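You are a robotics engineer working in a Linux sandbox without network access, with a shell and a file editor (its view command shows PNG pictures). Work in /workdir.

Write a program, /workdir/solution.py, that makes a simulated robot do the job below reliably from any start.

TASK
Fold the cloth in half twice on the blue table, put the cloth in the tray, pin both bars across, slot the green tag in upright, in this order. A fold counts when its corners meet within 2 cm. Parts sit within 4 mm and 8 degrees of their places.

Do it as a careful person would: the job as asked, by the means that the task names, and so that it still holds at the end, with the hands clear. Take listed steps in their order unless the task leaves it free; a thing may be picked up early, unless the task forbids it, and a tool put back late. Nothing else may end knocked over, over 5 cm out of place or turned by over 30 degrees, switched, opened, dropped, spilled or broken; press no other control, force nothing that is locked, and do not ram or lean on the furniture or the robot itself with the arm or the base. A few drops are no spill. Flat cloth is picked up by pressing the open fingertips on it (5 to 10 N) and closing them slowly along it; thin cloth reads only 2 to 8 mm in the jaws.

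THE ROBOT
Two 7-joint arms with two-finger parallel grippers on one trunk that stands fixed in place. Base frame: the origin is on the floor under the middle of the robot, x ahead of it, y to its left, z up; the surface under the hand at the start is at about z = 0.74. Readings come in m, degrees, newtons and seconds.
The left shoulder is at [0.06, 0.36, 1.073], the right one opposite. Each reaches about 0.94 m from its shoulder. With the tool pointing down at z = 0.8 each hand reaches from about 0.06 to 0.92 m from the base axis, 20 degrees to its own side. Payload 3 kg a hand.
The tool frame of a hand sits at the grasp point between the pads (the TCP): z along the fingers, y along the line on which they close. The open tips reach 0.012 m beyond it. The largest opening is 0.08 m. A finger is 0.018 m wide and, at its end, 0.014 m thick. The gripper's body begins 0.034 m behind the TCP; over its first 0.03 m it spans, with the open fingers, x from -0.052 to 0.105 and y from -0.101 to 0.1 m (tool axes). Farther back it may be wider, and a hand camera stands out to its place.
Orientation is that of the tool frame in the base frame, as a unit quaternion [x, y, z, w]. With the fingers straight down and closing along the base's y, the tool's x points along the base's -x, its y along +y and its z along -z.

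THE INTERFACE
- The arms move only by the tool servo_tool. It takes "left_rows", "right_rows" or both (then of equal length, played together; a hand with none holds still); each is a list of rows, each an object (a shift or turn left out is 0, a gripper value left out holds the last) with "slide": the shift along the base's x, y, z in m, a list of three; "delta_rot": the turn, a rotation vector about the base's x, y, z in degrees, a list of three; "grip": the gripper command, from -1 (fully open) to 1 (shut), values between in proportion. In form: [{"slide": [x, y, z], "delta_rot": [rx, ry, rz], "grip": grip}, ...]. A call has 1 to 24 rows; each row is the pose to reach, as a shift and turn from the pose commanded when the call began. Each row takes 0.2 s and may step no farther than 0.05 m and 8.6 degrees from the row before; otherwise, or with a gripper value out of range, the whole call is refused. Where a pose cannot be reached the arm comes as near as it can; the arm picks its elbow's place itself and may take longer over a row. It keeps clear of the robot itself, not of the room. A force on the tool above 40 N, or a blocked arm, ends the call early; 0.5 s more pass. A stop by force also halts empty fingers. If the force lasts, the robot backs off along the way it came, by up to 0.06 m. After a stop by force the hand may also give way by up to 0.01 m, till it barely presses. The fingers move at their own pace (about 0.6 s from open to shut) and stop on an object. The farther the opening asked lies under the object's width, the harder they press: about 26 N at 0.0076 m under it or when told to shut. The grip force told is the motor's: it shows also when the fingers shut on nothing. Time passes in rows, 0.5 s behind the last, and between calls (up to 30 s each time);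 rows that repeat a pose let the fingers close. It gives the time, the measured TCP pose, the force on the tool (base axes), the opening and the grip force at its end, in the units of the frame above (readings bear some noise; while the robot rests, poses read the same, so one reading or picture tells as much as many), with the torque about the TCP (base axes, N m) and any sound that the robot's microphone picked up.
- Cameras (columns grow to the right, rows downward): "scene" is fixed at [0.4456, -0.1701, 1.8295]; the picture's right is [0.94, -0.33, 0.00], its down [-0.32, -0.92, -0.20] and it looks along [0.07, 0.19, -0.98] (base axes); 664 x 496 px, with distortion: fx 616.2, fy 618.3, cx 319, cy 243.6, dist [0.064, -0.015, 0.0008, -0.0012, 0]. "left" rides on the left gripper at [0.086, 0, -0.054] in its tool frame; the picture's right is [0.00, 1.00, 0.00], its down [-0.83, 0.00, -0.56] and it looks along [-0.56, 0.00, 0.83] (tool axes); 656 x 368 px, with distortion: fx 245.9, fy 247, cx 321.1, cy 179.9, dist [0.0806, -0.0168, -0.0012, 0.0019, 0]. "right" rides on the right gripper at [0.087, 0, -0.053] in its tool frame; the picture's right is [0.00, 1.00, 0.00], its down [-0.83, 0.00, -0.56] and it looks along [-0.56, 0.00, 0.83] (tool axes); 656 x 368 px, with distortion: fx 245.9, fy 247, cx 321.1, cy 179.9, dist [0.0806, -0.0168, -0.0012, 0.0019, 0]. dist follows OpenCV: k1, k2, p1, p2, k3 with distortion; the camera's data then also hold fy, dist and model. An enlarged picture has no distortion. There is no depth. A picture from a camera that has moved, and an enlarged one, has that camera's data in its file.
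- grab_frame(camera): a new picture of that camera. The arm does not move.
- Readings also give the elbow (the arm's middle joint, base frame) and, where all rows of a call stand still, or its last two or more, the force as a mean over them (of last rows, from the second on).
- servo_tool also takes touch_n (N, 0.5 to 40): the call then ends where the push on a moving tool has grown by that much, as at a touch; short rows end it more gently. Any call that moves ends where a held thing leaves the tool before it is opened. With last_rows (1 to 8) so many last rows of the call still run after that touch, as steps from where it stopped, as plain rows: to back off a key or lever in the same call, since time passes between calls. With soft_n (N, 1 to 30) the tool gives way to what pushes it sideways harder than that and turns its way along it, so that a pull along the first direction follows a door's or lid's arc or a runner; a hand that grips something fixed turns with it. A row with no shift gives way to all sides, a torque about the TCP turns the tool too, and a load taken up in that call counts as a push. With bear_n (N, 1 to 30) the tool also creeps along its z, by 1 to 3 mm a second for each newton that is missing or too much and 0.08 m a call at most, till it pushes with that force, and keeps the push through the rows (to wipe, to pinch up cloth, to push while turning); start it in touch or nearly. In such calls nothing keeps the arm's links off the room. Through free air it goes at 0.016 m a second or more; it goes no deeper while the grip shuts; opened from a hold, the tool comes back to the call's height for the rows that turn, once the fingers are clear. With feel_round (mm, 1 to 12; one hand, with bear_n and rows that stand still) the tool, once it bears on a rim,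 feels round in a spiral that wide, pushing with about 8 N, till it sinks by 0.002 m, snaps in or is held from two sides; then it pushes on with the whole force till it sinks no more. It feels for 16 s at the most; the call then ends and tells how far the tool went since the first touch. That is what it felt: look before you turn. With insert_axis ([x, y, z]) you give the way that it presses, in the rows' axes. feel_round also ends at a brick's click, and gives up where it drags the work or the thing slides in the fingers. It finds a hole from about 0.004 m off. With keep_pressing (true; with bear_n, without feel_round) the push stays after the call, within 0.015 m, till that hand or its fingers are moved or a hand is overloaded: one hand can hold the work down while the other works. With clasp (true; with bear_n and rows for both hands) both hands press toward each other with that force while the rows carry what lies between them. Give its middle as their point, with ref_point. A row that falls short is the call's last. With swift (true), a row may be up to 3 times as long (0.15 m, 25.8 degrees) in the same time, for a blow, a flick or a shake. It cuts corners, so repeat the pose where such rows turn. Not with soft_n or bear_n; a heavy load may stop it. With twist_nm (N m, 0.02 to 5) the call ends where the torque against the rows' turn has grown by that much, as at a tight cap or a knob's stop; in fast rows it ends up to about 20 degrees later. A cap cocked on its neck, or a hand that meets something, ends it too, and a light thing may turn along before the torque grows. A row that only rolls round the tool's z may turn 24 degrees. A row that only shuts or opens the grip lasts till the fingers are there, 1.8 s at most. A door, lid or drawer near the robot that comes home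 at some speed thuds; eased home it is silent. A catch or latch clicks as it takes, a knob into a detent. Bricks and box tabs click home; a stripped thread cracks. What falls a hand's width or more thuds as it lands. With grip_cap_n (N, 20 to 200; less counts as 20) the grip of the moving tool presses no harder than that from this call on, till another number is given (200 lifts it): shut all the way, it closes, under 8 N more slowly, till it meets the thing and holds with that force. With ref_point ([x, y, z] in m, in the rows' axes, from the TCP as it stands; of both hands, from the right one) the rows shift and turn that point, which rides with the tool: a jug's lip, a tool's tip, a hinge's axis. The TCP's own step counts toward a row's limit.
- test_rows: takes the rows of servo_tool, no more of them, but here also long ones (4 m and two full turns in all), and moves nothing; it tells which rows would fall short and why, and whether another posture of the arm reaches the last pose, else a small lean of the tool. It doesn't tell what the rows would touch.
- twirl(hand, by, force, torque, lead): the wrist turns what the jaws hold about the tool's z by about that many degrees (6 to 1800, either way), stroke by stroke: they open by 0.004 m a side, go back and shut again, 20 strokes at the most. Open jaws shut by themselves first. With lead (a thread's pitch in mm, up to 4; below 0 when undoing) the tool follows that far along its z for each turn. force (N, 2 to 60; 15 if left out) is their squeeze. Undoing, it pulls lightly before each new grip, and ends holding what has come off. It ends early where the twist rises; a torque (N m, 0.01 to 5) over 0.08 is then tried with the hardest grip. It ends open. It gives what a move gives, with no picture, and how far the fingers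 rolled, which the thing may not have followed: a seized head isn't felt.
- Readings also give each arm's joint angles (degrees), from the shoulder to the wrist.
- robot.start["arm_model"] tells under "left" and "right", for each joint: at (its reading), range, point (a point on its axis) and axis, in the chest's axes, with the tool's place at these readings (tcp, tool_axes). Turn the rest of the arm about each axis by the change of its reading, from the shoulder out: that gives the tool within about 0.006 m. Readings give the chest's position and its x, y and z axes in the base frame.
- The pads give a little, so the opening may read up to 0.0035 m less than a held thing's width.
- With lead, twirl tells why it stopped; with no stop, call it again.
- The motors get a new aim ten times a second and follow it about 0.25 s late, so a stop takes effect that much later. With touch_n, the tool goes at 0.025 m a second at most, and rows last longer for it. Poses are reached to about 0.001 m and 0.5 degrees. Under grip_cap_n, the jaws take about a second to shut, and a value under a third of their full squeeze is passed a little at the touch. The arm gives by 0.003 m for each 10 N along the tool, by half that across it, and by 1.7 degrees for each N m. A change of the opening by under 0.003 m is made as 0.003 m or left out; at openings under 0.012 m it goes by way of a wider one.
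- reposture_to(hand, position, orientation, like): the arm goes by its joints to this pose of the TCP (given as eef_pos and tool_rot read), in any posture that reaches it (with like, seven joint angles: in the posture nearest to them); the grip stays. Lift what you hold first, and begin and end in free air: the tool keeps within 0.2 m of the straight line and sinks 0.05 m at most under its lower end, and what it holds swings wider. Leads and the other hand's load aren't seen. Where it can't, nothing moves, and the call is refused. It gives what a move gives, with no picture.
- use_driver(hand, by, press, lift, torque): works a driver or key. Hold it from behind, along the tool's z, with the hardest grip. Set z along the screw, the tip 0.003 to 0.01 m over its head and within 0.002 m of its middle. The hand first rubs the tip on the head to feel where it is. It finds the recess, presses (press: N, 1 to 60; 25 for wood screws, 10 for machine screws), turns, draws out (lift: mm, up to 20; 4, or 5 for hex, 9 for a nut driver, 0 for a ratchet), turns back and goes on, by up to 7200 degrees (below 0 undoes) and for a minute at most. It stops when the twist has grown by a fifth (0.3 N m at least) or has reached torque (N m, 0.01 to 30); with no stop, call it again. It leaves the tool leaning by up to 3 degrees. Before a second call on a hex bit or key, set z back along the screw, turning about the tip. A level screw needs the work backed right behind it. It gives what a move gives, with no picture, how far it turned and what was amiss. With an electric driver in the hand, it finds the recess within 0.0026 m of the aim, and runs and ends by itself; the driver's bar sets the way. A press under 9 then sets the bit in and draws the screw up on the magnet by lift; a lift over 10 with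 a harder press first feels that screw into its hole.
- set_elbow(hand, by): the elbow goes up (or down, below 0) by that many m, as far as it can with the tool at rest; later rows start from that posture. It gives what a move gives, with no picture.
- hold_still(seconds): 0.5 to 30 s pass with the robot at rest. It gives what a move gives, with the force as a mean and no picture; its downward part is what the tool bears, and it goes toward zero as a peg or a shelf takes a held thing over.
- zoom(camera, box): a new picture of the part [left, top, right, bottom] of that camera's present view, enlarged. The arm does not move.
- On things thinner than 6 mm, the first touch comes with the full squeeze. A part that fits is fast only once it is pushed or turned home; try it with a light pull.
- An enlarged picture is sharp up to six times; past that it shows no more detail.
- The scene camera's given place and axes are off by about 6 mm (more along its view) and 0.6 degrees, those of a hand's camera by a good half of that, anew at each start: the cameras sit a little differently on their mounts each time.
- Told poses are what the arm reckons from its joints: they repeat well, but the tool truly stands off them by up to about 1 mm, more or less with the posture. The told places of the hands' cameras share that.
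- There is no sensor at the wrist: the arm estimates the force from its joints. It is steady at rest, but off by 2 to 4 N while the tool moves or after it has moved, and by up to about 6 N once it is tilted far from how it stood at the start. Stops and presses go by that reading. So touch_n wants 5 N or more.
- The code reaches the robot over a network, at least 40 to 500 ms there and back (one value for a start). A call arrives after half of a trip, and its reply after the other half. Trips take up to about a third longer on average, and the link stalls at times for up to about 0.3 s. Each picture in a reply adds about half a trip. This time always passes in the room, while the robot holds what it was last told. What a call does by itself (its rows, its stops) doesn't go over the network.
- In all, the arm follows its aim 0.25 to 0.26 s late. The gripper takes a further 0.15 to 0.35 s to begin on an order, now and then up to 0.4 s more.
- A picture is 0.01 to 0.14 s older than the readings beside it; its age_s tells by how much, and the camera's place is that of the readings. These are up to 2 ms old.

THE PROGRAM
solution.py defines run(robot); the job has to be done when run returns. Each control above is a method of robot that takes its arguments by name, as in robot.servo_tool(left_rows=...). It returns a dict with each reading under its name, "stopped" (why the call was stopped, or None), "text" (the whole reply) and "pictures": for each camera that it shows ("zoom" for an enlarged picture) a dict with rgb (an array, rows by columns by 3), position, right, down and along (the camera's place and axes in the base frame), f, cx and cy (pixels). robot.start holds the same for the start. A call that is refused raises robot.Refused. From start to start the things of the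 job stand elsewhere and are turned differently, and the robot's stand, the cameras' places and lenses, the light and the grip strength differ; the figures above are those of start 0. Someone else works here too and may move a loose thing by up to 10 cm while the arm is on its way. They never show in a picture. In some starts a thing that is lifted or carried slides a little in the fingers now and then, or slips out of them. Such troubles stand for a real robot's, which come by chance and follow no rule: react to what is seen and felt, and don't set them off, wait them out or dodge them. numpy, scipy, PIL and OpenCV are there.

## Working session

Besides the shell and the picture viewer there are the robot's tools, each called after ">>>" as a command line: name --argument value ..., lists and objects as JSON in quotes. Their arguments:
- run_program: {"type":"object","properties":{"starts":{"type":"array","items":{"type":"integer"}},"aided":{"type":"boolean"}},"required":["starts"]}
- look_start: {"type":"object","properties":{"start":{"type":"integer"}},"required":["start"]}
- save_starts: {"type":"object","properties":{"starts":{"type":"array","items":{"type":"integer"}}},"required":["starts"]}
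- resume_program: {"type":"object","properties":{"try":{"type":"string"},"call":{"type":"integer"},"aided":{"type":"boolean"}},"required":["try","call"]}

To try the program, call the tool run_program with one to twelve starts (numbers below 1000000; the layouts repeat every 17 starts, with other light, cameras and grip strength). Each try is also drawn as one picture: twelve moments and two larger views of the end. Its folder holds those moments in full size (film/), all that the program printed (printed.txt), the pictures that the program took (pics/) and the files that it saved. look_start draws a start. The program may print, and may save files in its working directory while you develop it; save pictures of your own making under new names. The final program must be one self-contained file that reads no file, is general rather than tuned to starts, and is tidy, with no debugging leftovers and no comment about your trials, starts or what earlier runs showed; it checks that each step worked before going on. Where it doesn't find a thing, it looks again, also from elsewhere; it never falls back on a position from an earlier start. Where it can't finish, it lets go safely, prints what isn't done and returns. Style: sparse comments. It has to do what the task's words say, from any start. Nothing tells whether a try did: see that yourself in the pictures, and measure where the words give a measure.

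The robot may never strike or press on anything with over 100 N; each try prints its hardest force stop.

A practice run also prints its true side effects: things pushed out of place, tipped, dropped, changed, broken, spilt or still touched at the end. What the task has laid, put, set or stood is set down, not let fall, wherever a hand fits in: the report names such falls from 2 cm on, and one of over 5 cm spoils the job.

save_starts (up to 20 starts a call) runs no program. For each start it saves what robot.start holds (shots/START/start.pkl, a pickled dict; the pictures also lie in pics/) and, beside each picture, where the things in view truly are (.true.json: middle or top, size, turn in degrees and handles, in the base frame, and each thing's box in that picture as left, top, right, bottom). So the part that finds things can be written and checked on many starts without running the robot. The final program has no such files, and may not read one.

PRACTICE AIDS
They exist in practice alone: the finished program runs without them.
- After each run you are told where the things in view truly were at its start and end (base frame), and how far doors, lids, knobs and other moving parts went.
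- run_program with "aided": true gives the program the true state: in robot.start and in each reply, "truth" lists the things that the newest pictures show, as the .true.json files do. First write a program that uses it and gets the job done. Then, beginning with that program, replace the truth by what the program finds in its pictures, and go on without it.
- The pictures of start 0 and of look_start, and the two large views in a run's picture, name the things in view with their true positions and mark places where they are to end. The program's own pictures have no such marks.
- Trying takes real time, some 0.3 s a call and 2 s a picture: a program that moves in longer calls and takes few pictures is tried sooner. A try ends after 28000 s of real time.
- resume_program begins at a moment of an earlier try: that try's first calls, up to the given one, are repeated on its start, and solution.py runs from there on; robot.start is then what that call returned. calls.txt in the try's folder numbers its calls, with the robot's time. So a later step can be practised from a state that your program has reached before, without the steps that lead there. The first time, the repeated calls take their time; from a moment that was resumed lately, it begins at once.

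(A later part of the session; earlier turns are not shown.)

```bash
cd /workdir; cat src/d_arms.py; cat src/dbg.py
```

```text
class Arms:
    """Moves and cameras, in poses of the base frame."""

    def __init__(self, robot):
        self.robot, self.reading = robot, robot.start
        self.mount = {hand: np.zeros(6) for hand in HANDS}
        self.gains = {camera: white_balance(picture["rgb"]) for camera, picture in robot.start["pictures"].items()}

    def place(self, hand):
        return vec(*self.reading[hand + "_eef_pos"])

    def turn(self, hand):
        return Rotation.from_quat(self.reading[hand + "_tool_rot"])

    def pose(self, hand):
        return self.place(hand), self.turn(hand)

    def width(self, hand):
        return self.reading[hand + "_grip_width"]

    def holds(self, hand):
        return self.reading[hand + "_grip_force"] > 5 and self.width(hand) > 0.001

    def play(self, paths, **options):
        """Runs rows of (position, turn, width or None); True if a touch ended them."""
        first, alarms = 0, 0
        while first < len(next(iter(paths.values()))):
            rows = {hand: path[first:first + 24] for hand, path in paths.items()}
            orders = {hand + "_rows": [self.row(hand, *row) for row in rows[hand]] for hand in rows}
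            self.reading = self.robot.servo_tool(**orders, **options)
            stop = self.reading["stopped"] or ("out of reach" if "out of reach" in self.reading["text"] else "")
            moved(self, rows, stop)  # dbg
            # Cloth that shifts in the jaws is reported as lost, though they still read its thickness.
            alarm = re.search(r"row (\d+) \((\w+) hand\): the held thing left", stop)
            if alarm and self.width(alarm[2]) > 0.001 and alarms < 4:
                first, alarms = first + int(alarm[1]) - 1, alarms + 1
            elif "as much as was asked" in stop:
                return True
            elif stop:
                raise Mishap(stop)
            else:
                first += 24
        return False

    def row(self, hand, position, turn, width):
        start, start_turn = self.pose(hand)
        row = {"slide": (position - start).tolist(),
               "delta_rot": (turn * start_turn.inv()).as_rotvec(degrees=True).tolist()}
        return row if width is None else dict(row, grip=opening(width))

    def move(self, goals, step=0.04, width=None, rest=0, **options):
        """Takes hands straight to their (position, turn), never twisting a wrist the short way past its stop."""
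        legs, count = {}, 1
        for hand, (position, turn) in goals.items():
            start, start_turn = self.pose(hand)
            yaws = wrist_yaw(hand, start_turn), wrist_yaw(hand, turn)
            tilt = spin(Z, -yaws[0]) * start_turn
            change = (spin(Z, -yaws[1]) * turn * tilt.inv()).as_rotvec(degrees=True)
            legs[hand] = (start, position - start, yaws[0], yaws[1] - yaws[0], tilt, change)
            count = max(count, np.linalg.norm(position - start) / step,
                        (abs(yaws[1] - yaws[0]) + np.linalg.norm(change)) / 8)
        shares = list(np.linspace(0, 1, int(np.ceil(count)) + 1)[1:]) + [1] * rest
        return self.play({hand: [(start + t * way, spin(Z, yaw + t * twist) * spin(change, t) * tilt, width)
                                 for t in shares]
                          for hand, (start, way, yaw, twist, tilt, change) in legs.items()}, **options)

    def go(self, hand, position, turn=None, **options):
        return self.move({hand: (position, self.turn(hand) if turn is None else turn)}, **options)

    def lower(self, hand, goal, step=0.005, force=9):
        """Feels its way down to the goal; False if something is in the way. A single stop may be noise."""
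        for _ in range(2):
            if not self.go(hand, goal, step=step, touch_n=force) or self.place(hand)[2] < goal[2] + 0.003:
                return True
        return False

    def shift(self, hands, way, **options):
        return self.move({hand: (self.place(hand) + way, self.turn(hand)) for hand in hands}, **options)

    def trace(self, hands, offsets, step=0.012, **options):
        """Shifts hands at an even pace through a chain of offsets from where they are."""
        self.play({hand: [(self.place(hand) + point, self.turn(hand), None) for point in walk(offsets, step)]
                   for hand in hands}, **options)

    def between(self):
        return (self.place("left") + self.place("right")) / 2

    def swing(self, hands, start, goal, angle, step=0.02, pace=4):
        """Gently carries a point of what the hands hold from start to goal, turning it about the upright."""
        angle = wrap(angle)
        count = int(np.pi / 2 * max(np.linalg.norm(goal - start) / step, abs(angle) / pace, 2))
        paths = {hand: [] for hand in hands}
        for t in [*(0.5 - 0.5 * np.cos(np.linspace(0, np.pi, count + 2)[1:])), 1, 1]:
            for hand in hands:
                position, turn = self.pose(hand)
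                point = start + t * (goal - start) + spin(Z, t * angle).apply(position - start)
                paths[hand].append((*leaning(hand, point, spin(Z, t * angle) * turn, point), None))
        self.play(paths)

    def grip(self, hands, widths, **options):
        self.play({hand: [(*self.pose(hand), width) for width in widths] for hand in hands}, **options)

    def rise(self, hand, height):
        position, turn = self.pose(hand)
        if position[2] < height - 0.005:
            self.go(hand, level(position, height), step=0.025)

    def let_go(self, *hands):
        """Sets down what the hands hold, and lifts them off it."""
        held = [hand for hand in hands if self.holds(hand)]
        drop = min((self.place(hand)[2] - BAR_GRIP for hand in held), default=0)
        if drop > 0.005:
            with suppress(Mishap):
                self.shift(held, -drop * Z, step=0.005, touch_n=8)
        for hand in hands:
            with suppress(Mishap):
                self.grip([hand], [np.clip(self.width(hand) + 0.012, 0.034, 0.08)] * 2)
            with suppress(Mishap):
                self.rise(hand, 0.88)

    def home(self, *hands):
        for hand in hands:
            self.rise(hand, 0.92)
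        self.move({hand: (vec(0.42, SHOULDER[hand][1] * 1.4, 1.05), facing(0)) for hand in hands}, width=0.08)
        for hand in hands:
            self.settle(hand)

    def view(self, camera, fingers=True):
        reply = self.robot.grab_frame(camera=camera)
        picture = reply["pictures"][camera]
        saw(self, camera, reply)  # dbg
        if camera == "scene":
            return View(picture, self.gains[camera])
        return View(picture, self.gains[camera], self.mount[camera], self.width(camera) if fingers else np.inf)

    def zoom(self, hand, point):
        """An enlarged view round a point, by the hand's camera."""
        position, turn = self.pose(hand)
        lens, half = self.robot.start["pictures"][hand], np.array([120, 70])
        ray = CAMERA_AXES @ (turn.inv().apply(point - position) - CAMERA)
        pixel = lens["f"] * ray[:2] / ray[2] + (lens["cx"], lens["cy"])
        pixel = np.clip(pixel, half, lens["rgb"].shape[1::-1] - half).astype(int)
        reply = self.robot.zoom(camera=hand, box=np.r_[pixel - half, pixel + half].tolist())
        saw(self, hand, reply, "z")  # dbg
        return View(reply["pictures"]["zoom"], self.gains[hand], self.mount[hand])

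    def settle(self, hand, pace=360):
        """Brings the elbow back over the line from shoulder to tool, where the joints have most room."""
        position, turn = self.pose(hand)
        joints, out = vec(*self.reading[hand + "_joint angles"]), bearing(position - SHOULDER[hand])
        change = vec(-SIDE[hand] * out, 0, 0, joints[3], 0, 45, SIDE[hand] * (wrist_yaw(hand, turn) - out)) - joints
        drift = np.abs(change[[0, 2, 4]]).max()
        for share in np.linspace(0, 1, int(np.ceil((drift - 15) / pace)) + 1)[1:] if drift > 15 else ():
            with suppress(self.robot.Refused):
                self.reading = self.robot.reposture_to(hand=hand, position=position.tolist(), orientation=turn.as_quat().tolist(),
                                                       like=(joints + share * change).tolist())
                moved(self, [hand], "settle")  # dbg

    def look(self, hand, target, yaw, pitch, distance, close=False, **options):
        """A view of the target by the hand's camera, which faces along `yaw`."""
        turn, slant = facing(yaw, pitch), np.radians(25 - pitch)
        eye = target + distance * (Z * np.cos(slant) - heading(yaw) * np.sin(slant))
        self.rise(hand, 0.88)
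        self.go(hand, *leaning(hand, eye - turn.apply(CAMERA), turn, target), rest=1, **options)
        return self.zoom(hand, target) if close else self.view(hand)


import pickle
np.set_printoptions(precision=2, suppress=True, linewidth=200)
_LOG = open("log.txt", "w")
_S = dict(n=0, truth=[], t=0)
def note(*a):
    _LOG.write("%6.1f " % _S["t"] + " ".join(str(x) for x in a) + "\n"); _LOG.flush()
def moved(arms, rows, stop):
    _S["t"] = arms.reading["time_s"]; _S["truth"] = arms.reading.get("truth") or []
    note("  mv", " | ".join("%s %s w%.1f F%s J%s" % (h[0], (arms.pose(h)[0] * 1000).round(1), arms.width(h) * 1000, np.round(arms.reading[h + "_wrist_force"]).astype(int), np.round(arms.reading[h + "_joint angles"]).astype(int)) for h in rows), ("STOP " + stop[:80]) if stop else "")
    if stop == "out of reach": note("STOP", [l for l in arms.reading["text"].split("\n") if "reach" in l], [arms.reading[h + "_joint angles"] for h in rows])
def saw(arms, camera, reply, name=""):
    _S["n"] += 1; _S["truth"] = reply.get("truth") or []
    pic = reply["pictures"].get("zoom") or reply["pictures"][camera]
    base = "%03d_%s%s" % (_S["n"], camera[0], name); note("  pic", base)
    cv2.imwrite(base + ".png", pic["rgb"][:, :, ::-1])
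    pickle.dump(dict(pic, rgb=None, truth=_S["truth"], mount=arms.mount.get(camera), gains=arms.gains[camera], poses={h: arms.pose(h) for h in HANDS}, widths={h: arms.width(h) for h in HANDS}), open(base + ".pkl", "wb"))
def truths(name): return [t for t in _S["truth"] if t["name"] == name]
def check(job, what, *a):
    mm = lambda p, q: ((np.array(p) - q)[:2] * 1000).round(1)
    if what in ("survey", "tray") and job.tray:
        for t in truths("tray"):
            if "top" in t: note("ERR tray", mm(job.tray[0], t["top"]), round(job.tray[1] - t["yaw"] - 90, 2))
    if what in ("survey", "tag") and job.tag:
        for t in truths("green tag"): note("ERR tag", mm(job.tag[0], t["centre"]), round(wrap(job.tag[1] - t["yaw"], 180), 1))
    if what == "survey":
        note("survey", job.corner, job.cloth, job.tray, job.tag, job.bars)
        for t in truths("blue table"): note("ERR corner", job.corner is not None and mm(job.corner, vec(*t["top"]) - vec(0.299, 0.665, 0)))
    if what == "bar":
        for t in truths("keeper bar"):
            if np.linalg.norm(mm(a[0], t["centre"])) < 30: note("ERR bar", mm(a[0], t["centre"]), round(wrap(a[1] - t["yaw"], 180), 1))
    if what == "held":
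        p, q = job.arms.pose(a[0]); yaw = bearing(q.apply(Y)) - 90
        for t in truths("keeper bar") + truths("green tag"):
            d = spin(Z, -yaw).apply(vec(*t["centre"]) - p)
            if abs(d[1]) < 0.02 and np.linalg.norm(d) < 0.13: note("HELD", t["name"], (d * 1000).round(1), "yaw", round(wrap(t["yaw"] - yaw, 180), 1), "tilt", t["tilt"], t["foot_top_z"])
    if what == "ends":
        for t in truths("cloth"):
            k = np.array(t["own_corners"]); k = k[np.argsort(-k[:, 1])]
            note("ERR ends", [None if a[0][h] is None else mm(a[0][h], q.mean(0)) for h, q in zip(HANDS, (k[:2], k[2:]))])
def corners(job):
    for cam in (None, "left", "right", "scene"):
        if cam: job.arms.view(cam)
        for t in truths("cloth"): return np.array(t["own_corners"]), t
def strip(job, name):
    if "truth" not in job.arms.reading: return
    k, t = corners(job)
    note("REL %6s" % name, "L", ((k[0] - k[3]) * 1000).round(), "R", ((k[1] - k[2]) * 1000).round(), "from rod", job.rod and ((k.mean(0) - job.rod[0]) * 1000).round(), "top", t["top_z"])
def flat(job, name):
    if "truth" not in job.arms.reading: return
    k, t = corners(job); l, r = job.arms.pose("left")[0], job.arms.pose("right")[0]; f = lambda a: ((a) * 1000).round().astype(int)
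    note("FLAT %6s" % name, "L in/out", f(level(k[0] - l, k[0][2] - TABLE)), f(level(k[3] - l, k[3][2] - TABLE)), "R", f(level(k[1] - r, k[1][2] - TABLE)), f(level(k[2] - r, k[2][2] - TABLE)), "h", f(l[2] - TABLE))
def say(job, name):
    if "truth" not in job.arms.reading: return
    k, t = corners(job); k = k[[3, 0, 1, 2]]; r, q = job.arms.pose("right"); u = heading(yaw_of(q)); v = np.cross(u, Z)
    gap = max(np.linalg.norm(k[i] - k[j]) for i in range(4) for j in range(i)) * 1000
    f = lambda a: " ".join("%4.0f" % (x * 1000) for x in a)
    note("REL %-7s" % name, "x", f((k - r) @ v), "| u", f((k - r) @ u), "| L", f(r[2] - k[:, 2]), "| GAP %.0f" % gap, "top", t["top_z"], "p%d" % _S["n"])
class Counted:
    def __init__(s, robot): s.r = robot; s.n = 0; s.start = robot.start; s.Refused = robot.Refused; s.last = robot.start
    def fill(s):
        if len(s.start['pictures']) < 3: s.start = dict(s.start, pictures={c: s.grab_frame(camera=c)['pictures'][c] for c in HANDS + ('scene',)})
        return s
    def __getattr__(s, name):
        def call(**k):
            s.n += 1; s.last = getattr(s.r, name)(**k); return s.last
        return call
def ckey(r): return "/workdir/ck/%.1f_%.4f_%.4f.pkl" % (r["time_s"], r["left_eef_pos"][0], r["right_eef_pos"][1])
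def steps(robot, job, plan):
    import glob
    first = 0
    if robot.start["time_s"] > 0:
        name, state, arms = pickle.load(open(min(glob.glob(ckey(robot.start).split("_")[0] + "_*"), key=lambda f: np.abs(np.array(f[:-4].split("_")[1:], float) - np.array(ckey(robot.start)[:-4].split("_")[1:], float)).sum()), "rb")); first = [p[0] for p in plan].index(name)
        job.__dict__.update(state); job.arms.__dict__.update(arms); note("RESUMED", name)
    for name, step in plan[first:]:
        if robot.n:
            job.arms.reading = robot.hold_still(seconds=0.5)
            pickle.dump((name, {k: v for k, v in job.__dict__.items() if k != "arms"}, {k: v for k, v in job.arms.__dict__.items() if k not in ("robot", "reading")}), open(ckey(robot.last), "wb"))
        note("STEP", name, "call", robot.n); step()
```

```bash
cd /workdir; cat src/b_see.py src/c_find.py
```

```text
class View:
    """A picture and its camera; `mount` corrects the camera's told turn (rad) and place (m)."""

    def __init__(self, picture, gains, mount=np.zeros(6), jaws=np.inf):
        self.picture, self.rgb, self.jaws = picture, (picture["rgb"] * gains).astype(np.float32), jaws
        self.remount(mount)

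    def remount(self, mount):
        told = np.array([self.picture[k] for k in ("right", "down", "along")], float)
        self.axes = Rotation.from_rotvec(mount[:3]).as_matrix() @ told
        self.eye = np.array(self.picture["position"], float) + mount[3:] @ told

    def project(self, points):
        c = self.picture
        k1, k2, p1, p2, k3 = c.get("dist", np.zeros(5))
        q = (points - self.eye) @ self.axes.T
        x, y = np.clip(np.moveaxis(q[..., :2] / np.maximum(q[..., 2:], 1e-6), -1, 0), -1.6, 1.6)
        r = x * x + y * y
        gain = 1 + r * (k1 + r * (k2 + r * k3))
        return (c["cx"] + c["f"] * (x * gain + 2 * p1 * x * y + p2 * (r + 2 * x * x)),
                c["cy"] + c.get("fy", c["f"]) * (y * gain + 2 * p2 * x * y + p1 * (r + 2 * y * y)))

    def shows(self, points):
        u, v = self.project(points)
        clear = (v < FINGER_ROW) | (np.abs(u - self.picture["cx"]) < 1170 * (self.jaws - 0.02))
        return clear & (u > 1) & (v > 1) & (u < self.rgb.shape[1] - 2) & (v < self.rgb.shape[0] - 2)


class Plan:
    """A view redrawn to scale on a plane: rows run along `first`, columns along `second`."""

    def __init__(self, view, centre, reach, step, first=X, second=None):
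        self.centre, self.step, self.first = centre, step, first
        self.second = np.cross(Z, first) if second is None else second
        self.half = np.round(np.array(reach) / step).astype(int)
        self.points = self.at(*np.indices(2 * self.half + 1))
        u, v = (a.astype(np.float32) for a in view.project(self.points))
        self.rgb = np.maximum(cv2.remap(view.rgb, u, v, cv2.INTER_CUBIC, borderMode=cv2.BORDER_REPLICATE), 1)
        self.seen = view.shows(self.points)

    def at(self, row, column):
        return self.centre + self.step * (np.multiply.outer(row - self.half[0], self.first)
                                          + np.multiply.outer(column - self.half[1], self.second))

    def index(self, points):
        return [(points - self.centre) @ axis / self.step + half
                for axis, half in zip((self.first, self.second), self.half)]

    def blur(self, image, sigma):
        return cv2.GaussianBlur(image.astype(np.float32), (0, 0), sigma / self.step)

    def match(self, image, shape, reach, turns):
        """The best place and turn of a template shape(along, across), and its score."""
        span = np.arange(-int(reach / self.step), int(reach / self.step) + 1) * self.step
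        a, b = np.meshgrid(span, span, indexing="ij")
        image = (image * self.seen).astype(np.float32)
        best = None
        for turn in turns:
            c, s, _ = heading(turn)
            kernel = shape(c * a + s * b, c * b - s * a).astype(np.float32)
            score = cv2.filter2D(image, -1, kernel / np.abs(kernel).sum(), borderType=cv2.BORDER_CONSTANT)
            if best is None or score.max() > best[2]:
                best = (self.at(*np.unravel_index(score.argmax(), score.shape)),
                        bearing(self.first) + turn, float(score.max()))
        return best


def white_balance(rgb):
    """The gains that take a camera's colour cast out of the palest things in its picture."""
    white = np.median(rgb[rgb[..., 2] >= np.percentile(rgb[..., 2], 97)], axis=0) + 1
    return np.clip(white[1] / white, 0.85, 1.15)


def ramp(x, low, high):
    return np.clip((x - low) / (high - low), 0, 1)


def contrast(rgb, first, second):
    return (rgb[..., first] - rgb[..., second]) / (rgb[..., first] + rgb[..., second] + 8)


def blueness(rgb):
    return ramp(contrast(rgb, 2, 0), -0.02, 0.06) * ramp(rgb[..., 2], 45, 70)


def yellowness(rgb):
    return ramp(contrast(rgb, 1, 2), 0.2, 0.32) * (np.abs(contrast(rgb, 0, 1) - 0.07) < 0.12)


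def greenness(rgb):
    return ramp(np.minimum(contrast(rgb, 1, 0), contrast(rgb, 1, 2)), 0.05, 0.15)


def tint(plan, first, second):
    rgb = plan.blur(plan.rgb, 0.0004) + 4
    return np.log(rgb[..., first] / rgb[..., second])


def patches(mask, least):
    """The mask without its specks of fewer pixels."""
    _, labels, stats, _ = cv2.connectedComponentsWithStats(mask.astype(np.uint8))
    return (labels > 0) & (stats[labels, cv2.CC_STAT_AREA] >= least)


def table_colour(plan):
    blue = plan.seen & (contrast(plan.rgb, 2, 0) > 0.07)
    return np.median(plan.rgb[blue if blue.any() else ...].reshape(-1, 3), axis=0)


def edge_shape(size, width):
    def shape(a, b):
        d = outside(a, b, size) / width
        return -d * np.exp(-d * d)
    return shape


def find_mount(views, middle, yaw):
    """The camera correction under which all views of the flat cloth agree, if there is one."""
    def mismatch(mount):
        samples = []
        for view, plan, layer, (eye, axes) in zip(views, plans, layers, told):
            view.remount(mount)
            rays = (points - view.eye) @ view.axes.T @ axes
            hits = eye + rays * (middle[2] - eye[2]) / rays[:, 2:]
            samples.append(map_coordinates(layer, plan.index(hits), order=1, mode="nearest"))
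        return np.concatenate([(samples[i] - samples[j])[shown[i] & shown[j]]
                               for i in range(len(views)) for j in range(i)])

    middle, half = level(middle, TABLE + 0.002), np.array(CLOTH) / 2
    told = [(view.eye, view.axes) for view in views]
    plans = [Plan(view, middle, half + 0.05, 0.001, heading(yaw)) for view in views]
    lights = [np.log(plan.rgb[..., 0] + plan.rgb[..., 2] + 10) for plan in plans]
    grid = (slice(35, -35, 3),) * 2
    points = plans[0].points[grid].reshape(-1, 3)
    shown = [(plan.blur(plan.seen, 0.008) > 0.97)[grid].ravel() for plan in plans]
    usual = np.repeat([0.006, 0.003], 3)
    for mount in np.r_[np.zeros((1, 6)), 2 * np.diag(usual), -2 * np.diag(usual)]:
        for sigma, doubt in ((0.006, 4), (0.002, 1)):
            layers = [plan.blur(light, sigma) - plan.blur(light, 2.5 * sigma) for plan, light in zip(plans, lights)]
            layers = [layer / layer[grid].ravel()[seen].std() for layer, seen in zip(layers, shown)]
            mount = least_squares(lambda m: np.r_[mismatch(m), doubt * m / usual], mount, x_scale=usual,
                                  loss="soft_l1", f_scale=0.5, max_nfev=12).x
        if np.std(mismatch(mount)) < 0.45:
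            note("mismatch", np.std(mismatch(mount)))  # dbg
            return mount
    return None


def cloth_cover(plan):
    """1 on the cloth, white and stripes alike, and 0 on the table."""
    blue, table = plan.rgb[..., 2], table_colour(plan)[2]
    white = np.percentile(blue[plan.seen], 97) if plan.seen.any() else 255
    cover = ramp(blue, 0.7 * table + 0.3 * white, 0.4 * table + 0.6 * white + 1)
    return cover * (contrast(plan.rgb, 2, 0) > -0.1)


def find_table(view):
    """The blue table's near right corner."""
    def shape(a, b):
        d = np.maximum(-a, -b) / 0.008
        return -d * np.exp(-d * d)

    plan = Plan(view, vec(0.4, -0.33, TABLE), (0.3, 0.35), 0.003)
    place, _, score = plan.match(blueness(plan.rgb), shape, 0.2, [0])
    return place if score > 0.2 else None


def find_cloth(view, near, reach, width=CLOTH[0]):
    """The middle and the turn of the cloth, lying open or as a strip of that width."""
    plan = Plan(view, level(near, TABLE + 0.002), np.array(CLOTH) / 2 + reach + 0.03, 0.003)
    cover = plan.blur(cloth_cover(plan), 0.003)
    place, yaw, score = plan.match(cover, edge_shape((width, CLOTH[1]), 0.02), 0.26, range(-30, 31, 2))
    return (place, yaw) if score > 0.25 else None


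def find_cloth_end(view, near, outward, width):
    """The middle of a short edge of the flat cloth, if it is as wide as it should be."""
    plan = Plan(view, level(near, TABLE + 0.002), (0.07, width / 2 + 0.04), 0.0005, outward)
    cover = (plan.blur(cloth_cover(plan), 0.001) > 0.5).astype(np.uint8)
    labels = cv2.connectedComponents(cv2.morphologyEx(cover, cv2.MORPH_CLOSE, np.ones((21, 21))))[1]
    cover = (labels > 0) & (labels == labels[20, plan.half[1]])
    rows, columns = np.nonzero(cv2.morphologyEx(cover.astype(np.uint8), cv2.MORPH_OPEN, np.ones((13, 13))))
    corners = []
    for side in (-1, 1):
        column = plan.half[1] + side * width / 2 / plan.step
        reach = rows + side * columns
        if not len(reach):
            return None
        tip = reach > reach.max() - 0.008 / plan.step
        corner = rows[tip].max(), side * (side * columns[tip]).max()
        if np.hypot(corner[0] - plan.half[0], corner[1] - column) > 0.05 / plan.step or not plan.seen[corner]:
            return None
        corners.append(plan.at(*corner))
    note("  end width", round(np.linalg.norm(corners[0] - corners[1]) * 1000))  # dbg
    return (corners[0] + corners[1]) / 2 if abs(np.linalg.norm(corners[0] - corners[1]) - width) < 0.015 else None


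def find_leg_tip(view, near, along):
    """Where the outermost corner of a leg that hangs over the table appears, in the level plane through `near`."""
    plan = Plan(view, near, (0.07, 0.022), 0.0004, along)
    shade = cv2.blur(tint(plan, 2, 0), (1, 3))
    table = np.maximum(median_filter(shade, (1, 25)), np.percentile(shade, 70) - 0.15)
    cloth = cv2.morphologyEx(((shade < table - 0.05) & plan.seen).astype(np.uint8), cv2.MORPH_CLOSE, np.ones((9, 7)))
    rows, columns = np.nonzero(patches(cloth, 300))
    if not len(rows) or rows.max() > len(shade) - 10:
        raise Mishap("the cloth is not seen hanging from the rod")
    return plan.at(rows.max() - 1, columns[rows > rows.max() - 0.008 / plan.step].mean())


def find_hem(view, near, along):
    """Both corners of a leg that has been laid down; each layer ends in a dark stripe with white beside it."""
    def band(image, first, last):
        return np.mean([np.roll(image, -k, 1) for k in range(first, last)], axis=0)

    plan = Plan(view, near, (0.045, 0.06), 0.0004, along, np.cross(along, Z))
    blue, light = tint(plan, 2, 1), np.log(plan.blur(plan.rgb[..., 0], 0.0004) + 4)
    darker = np.minimum(band(light, 3, 12), band(light, 14, 32)) - band(light, -9, -3)
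    bluer = band(blue, -9, -3) - np.maximum(band(blue, 3, 32) + 0.1, np.median(blue[-20:]))
    hems = patches((darker > 0.3) & (bluer > 0.07) & plan.seen, 30)
    hems[:, -32:] = False
    top = np.nonzero(hems.any(1))[0].max(initial=0)
    hems[:, np.abs(np.arange(hems.shape[1]) - np.argmax(hems[max(top - 12, 0):].any(0)) + 10) > 45] = False
    rows = np.nonzero(hems.any(1))[0][-70:]
    if len(rows) < 40:
        return None
    rise = np.gradient(light, axis=1)
    edge = median_filter([k + rise[row, k:k + 9].argmax() for row, k in zip(rows, hems[rows].argmax(1))], 5)
    edge, rows = np.interp(np.arange(rows[0], top + 1), rows, edge).astype(int), np.arange(rows[0], top + 1)
    # The upper layer's edge shows as a bright line across the stripe, or as a step in it.
    stripe = band(light, -9, -3)[rows, edge]
    marks = (stripe - median_filter(stripe, 15) + 0.1 * np.abs(np.gradient(edge)))[:-4]
    upper = marks.argmax() if marks.max() > 0.12 else len(rows) - 1
    note("  hem mark", round(marks.max(), 2))  # dbg
    return np.array([plan.at(rows[k], np.median(edge[max(k - 7, 0):max(k - 1, 1)]) - 13) for k in (len(rows) - 1, upper)])


def find_upper_hem(view, near, along):
    """The rear corner of the leg that is laid last, which shows white against the floor."""
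    plan = Plan(view, near, (0.035, 0.04), 0.0004, along, np.cross(along, Z))
    red = plan.blur(plan.rgb[..., 0], 0.0005)
    floor, white = np.percentile((red * plan.seen)[:100, :65], 75), np.percentile(red, 95)
    cloth = cv2.morphologyEx(((red > 0.55 * floor + 0.45 * white) & plan.seen).astype(np.uint8), cv2.MORPH_OPEN, np.ones((3, 3)))
    _, labels, stats, _ = cv2.connectedComponentsWithStats(cv2.morphologyEx(cloth, cv2.MORPH_CLOSE, np.ones((1, 21))))
    if white < 1.25 * floor or len(stats) < 2:
        return None
    rows, columns = np.nonzero(labels == 1 + stats[1:, cv2.CC_STAT_AREA].argmax())
    corner = np.argmax(0.35 * rows - columns)
    return plan.at(rows[corner], columns[corner]) if columns[corner] > 5 else None


def find_corners(view, hem, along):
    """The folded cloth's four corners, given where the lower pair was laid.

    The top corner, white on white, is told by the first stripe that has no other one close behind it.
    """
    ahead = np.cross(along, Z)
    plan = Plan(view, hem[0] + 0.025 * ahead + 0.004 * Z, (0.04, 0.06), 0.0004, along, ahead)
    red, shade = plan.blur(plan.rgb[..., 0], 0.0005), tint(plan, 2, 0)
    bright = red > np.percentile(red, 85)
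    white = patches((red > 0.8 * np.median(red[bright])) & (shade < np.median(shade[bright]) + 0.07), 400)
    if not white.any():
        return None
    inside = cv2.morphologyEx(np.pad(white, 40).astype(np.uint8), cv2.MORPH_CLOSE, np.ones((1, 31)))[40:-40, 40:-40] > 0
    count, labels = cv2.connectedComponents(patches(inside & (shade > np.median(shade[white]) + 0.2), 150).astype(np.uint8))
    ends = []
    for label in range(1, count):
        rows, columns = np.nonzero(labels == label)
        if rows.min() < 10:
            ends.append(plan.at(rows.max(), columns[rows > rows.max() - 25].mean()))
    ends.sort(key=lambda end: end @ ahead)
    tops = [end - 0.008 * ahead for end, following in zip(ends, ends[1:]) if (following - end) @ ahead > 0.0195]
    rows, columns = np.nonzero(white)
    outermost = np.argmax(rows - columns)
    corners = np.array([*hem, plan.at(rows[outermost], columns[outermost]), *tops[:1]])[:, :2]
    global DBG; DBG = plan, white, labels, corners  # dbg
    note("REL corners", ((corners - hem[0][:2]) * 1000).round().tolist())  # dbg
    return corners if tops else None


def find_tray(view, near, reach):
    """The middle of the tray's rim and its turn: first by its grey outline, then by the rim's bright line."""
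    def rim_line(a, b):
        return np.exp(-(outside(a, b, TRAY) / 0.002) ** 2) * ((np.abs(a) < 0.11) | (np.abs(b) < 0.085))

    def misfit(pose):
        points = place + vec(pose[0], pose[1], 0) + spin(Z, yaw + pose[2]).apply(rim * (1 + pose[3]))
        return 1 - map_coordinates(lines, plan.index(points), order=1)

    plan = Plan(view, level(near, RIM), np.array(TRAY) / 2 + reach + 0.02, 0.002)
    tint = contrast(plan.rgb, 2, 0) / max(contrast(table_colour(plan), 2, 0), 0.05)
    grey = (1 - ramp(tint, 0.35, 0.75)) * (1 - cloth_cover(plan))
    place, yaw, score = plan.match(grey - 0.5, edge_shape(TRAY, 0.008), 0.18, range(-36, 37, 2))
    if score < 0.14:
        return None
    s0 = score  # dbg
    plan = Plan(view, place, np.array(TRAY) / 2 + 0.02, 0.001, heading(yaw))
    light = np.log(plan.rgb[..., 0] + plan.rgb[..., 1] + 10)
    lines = np.clip(plan.blur(light, 0.001) - plan.blur(light, 0.003), -0.1, 0.1) * 10
    place, yaw, score = plan.match(lines, rim_line, 0.145, np.arange(-2, 2.1, 0.5))
    if score < 0.25:
        return None
    t = np.linspace(-0.42, 0.42, 80)
    rim = np.concatenate([np.c_[a + 0 * t, b + 0 * t, 0 * t] for a, b in ((t, 0.5), (t, -0.5), (0.5, t), (-0.5, t))])
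    rim *= (*TRAY, 0)
    pose = least_squares(misfit, np.zeros(4), x_scale=(0.001, 0.001, 0.5, 0.01)).x
    note("tray", round(s0, 2), round(score, 2), pose * (1000, 1000, 1, 100))  # dbg
    return place + vec(pose[0], pose[1], 0), yaw + pose[2]


def find_bars(view, near, reach):
    """The middles and headings of the bars that lie flat on the table."""
    def shape(a, b):
        d = outside(a, b, BAR)
        return (d < 0) - 0.5 * (np.abs(d - 0.01) < 0.006)

    plan = Plan(view, level(near, TABLE + BAR_HEIGHT), (reach + 0.13,) * 2, 0.003)
    yellow, bars = yellowness(plan.rgb), []
    for _ in range(2):
        place, yaw, score = plan.match(yellow, shape, 0.15, range(0, 180, 3))
        note("bar", round(score, 2))  # dbg
        if score < 0.33:
            break
        yellow[gap_to(plan.points, (place, yaw), BAR) < 0.002] = 0
        bars.append((place, yaw))
    return bars


def find_hole(view, near, axis=X, across=None):
    """The middle of a bar's hole, in the plane of its top face."""
    def shape(a, b):
        r = np.hypot(a, b)
        ring, disc = (r > 0.0055) & (r < 0.009), r < 0.0045
        return ring / ring.sum() - disc / disc.sum()

    plan = Plan(view, near, (0.026, 0.02), 0.00025, axis, across)
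    light = plan.rgb[..., 1] / max(np.percentile(plan.rgb[..., 1] * yellowness(plan.rgb), 85), 60)
    face = ramp(light, 0.65, 0.9) * ramp(contrast(plan.rgb, 1, 2), 0.1, 0.2)
    place, _, score = plan.match(face, shape, 0.009, [0])
    note("  hole score", round(score, 2))  # dbg
    return place if score > 0.27 else None


def refine_bar(view, middle, course):
    """A bar's middle and heading by its two holes."""
    first, second = (find_hole(view, middle + end * HOLE * heading(course), heading(course)) for end in (-1, 1))
    if first is None or second is None or abs(np.linalg.norm(second - first) - 2 * HOLE) > 0.007:
        return None
    return (first + second) / 2, bearing(second - first)


def find_rod(view, near, course):
    """The middle and heading of a bar of which only the near end shows from under the cloth."""
    def shape(a, b):
        d = np.maximum(-a, np.abs(b) - BAR[1] / 2) / 0.006
        return -d * np.exp(-d * d) * (a < 0.07)

    plan = Plan(view, near - 0.1 * heading(course), (0.15, 0.13), 0.0015, heading(course))
    end, course, score = plan.match(yellowness(plan.rgb), shape, 0.075, range(-30, 31))
    note("  rod score", round(score, 2))  # dbg
    hole = find_hole(view, end + 0.012 * heading(course), heading(course)) if score > 0.25 else None
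    return None if hole is None else (hole + HOLE * heading(course), course)


def find_sag(view, tip, ahead):
    """How far the lower edge of a rod's end face, seen from the front, lies under the given place."""
    plan = Plan(view, tip - 0.025 * Z, (0.045, 0.018), 0.0005, -Z, ahead)
    paint = (contrast(plan.rgb, 1, 2) > 0.45) & (np.abs(contrast(plan.rgb, 0, 1) - 0.12) < 0.17) & plan.seen
    rows = np.nonzero(paint.sum(1) > 0.008 / plan.step)[0]
    if len(rows) < 5:
        raise Mishap("the rod's tip is not to be seen")
    return (tip - plan.at(rows.max(), 0))[2]


def is_pinned(view, middle, course):
    """Whether both ends of a bar lie on the rim at this place, judged by its far top edge in a slanted view."""
    plan = Plan(view, level(middle, RIM + BAR_HEIGHT), (0.04, 0.15), 0.0005, heading(course - 90))
    yellow = patches((yellowness(plan.rgb) > 0.5) & plan.seen, 2000)
    rows, columns = np.nonzero(yellow)
    if not len(rows):
        return False
    across, along = (rows - plan.half[0]) * plan.step, (columns - plan.half[1]) * plan.step
    edges = [across[np.abs(along - end * 0.09) < 0.008].max(initial=-1) - BAR[1] / 2 - 0.002 for end in (-1, 1)]
    note("REL pinned", np.round(np.array([*edges, along.min() + BAR[0] / 2, along.max() - BAR[0] / 2]) * 1000, 1))  # dbg
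    return np.abs([*edges, (along.min() + along.max()) / 2]).max() < 0.005


def find_green(view, near, reach, step=0.002):
    """The outline of the largest green patch, in the level plane through `near`."""
    plan = Plan(view, near, (reach + 0.04,) * 2, step)
    green = ((plan.blur(greenness(plan.rgb), step) > 0.5) & plan.seen).astype(np.uint8)
    outlines = cv2.findContours(green, cv2.RETR_EXTERNAL, cv2.CHAIN_APPROX_NONE)[0]
    hull = max((cv2.convexHull(outline) for outline in outlines), key=cv2.contourArea, default=None)
    if hull is None or cv2.contourArea(hull) * step ** 2 < 1e-4:
        return None
    return plan.at(*hull[:, 0, ::-1].T)


def find_tag(view, near):
    """The middle and heading of the upright green tag's top edge, seen slantwise from one face."""
    ring = find_green(view, level(near, TAG_TOP), 0.04, 0.0004)
    if ring is None:
        return None
    away, sides = unit(level(ring.mean(0) - view.eye, 0)), []
    for a, b in permutations(ring, 2):
        beyond = np.cross(Z, unit(b - a))
        if abs(np.linalg.norm(b - a) - TAG[0]) < 0.005 and beyond @ away > 0.3 and ((ring - a) @ beyond).max() < 0.002:
            sides.append((np.linalg.norm(b - a), (a + b) / 2 - 0.001 * beyond, bearing(b - a)))
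    return max(sides, key=lambda side: side[0])[1:] if sides else None


def find_fallen_tag(view, near):
    """The middle of the green tag if it lies flat, and the heading of its top end, where the lettering is."""
    ring = find_green(view, level(near, TABLE + TAG_THICKNESS), 0.1, 0.001)
    if ring is None:
        return None
    centre, size, turn = cv2.minAreaRect(ring[:, :2].astype(np.float32))
    note("  fallen size", np.round(np.array(size) * 1000))  # dbg
    if np.abs(np.sort(size) - TAG).max() > 0.008:
        return None
    middle, course = level(centre, ring[0, 2]), turn + 90 * (size[1] > size[0])
    red = Plan(view, middle, (0.03, 0.02), 0.0005, heading(course)).rgb[..., 0]
    return middle, wrap(course + 180 * (red[:60].mean() > red[60:].mean()))
```

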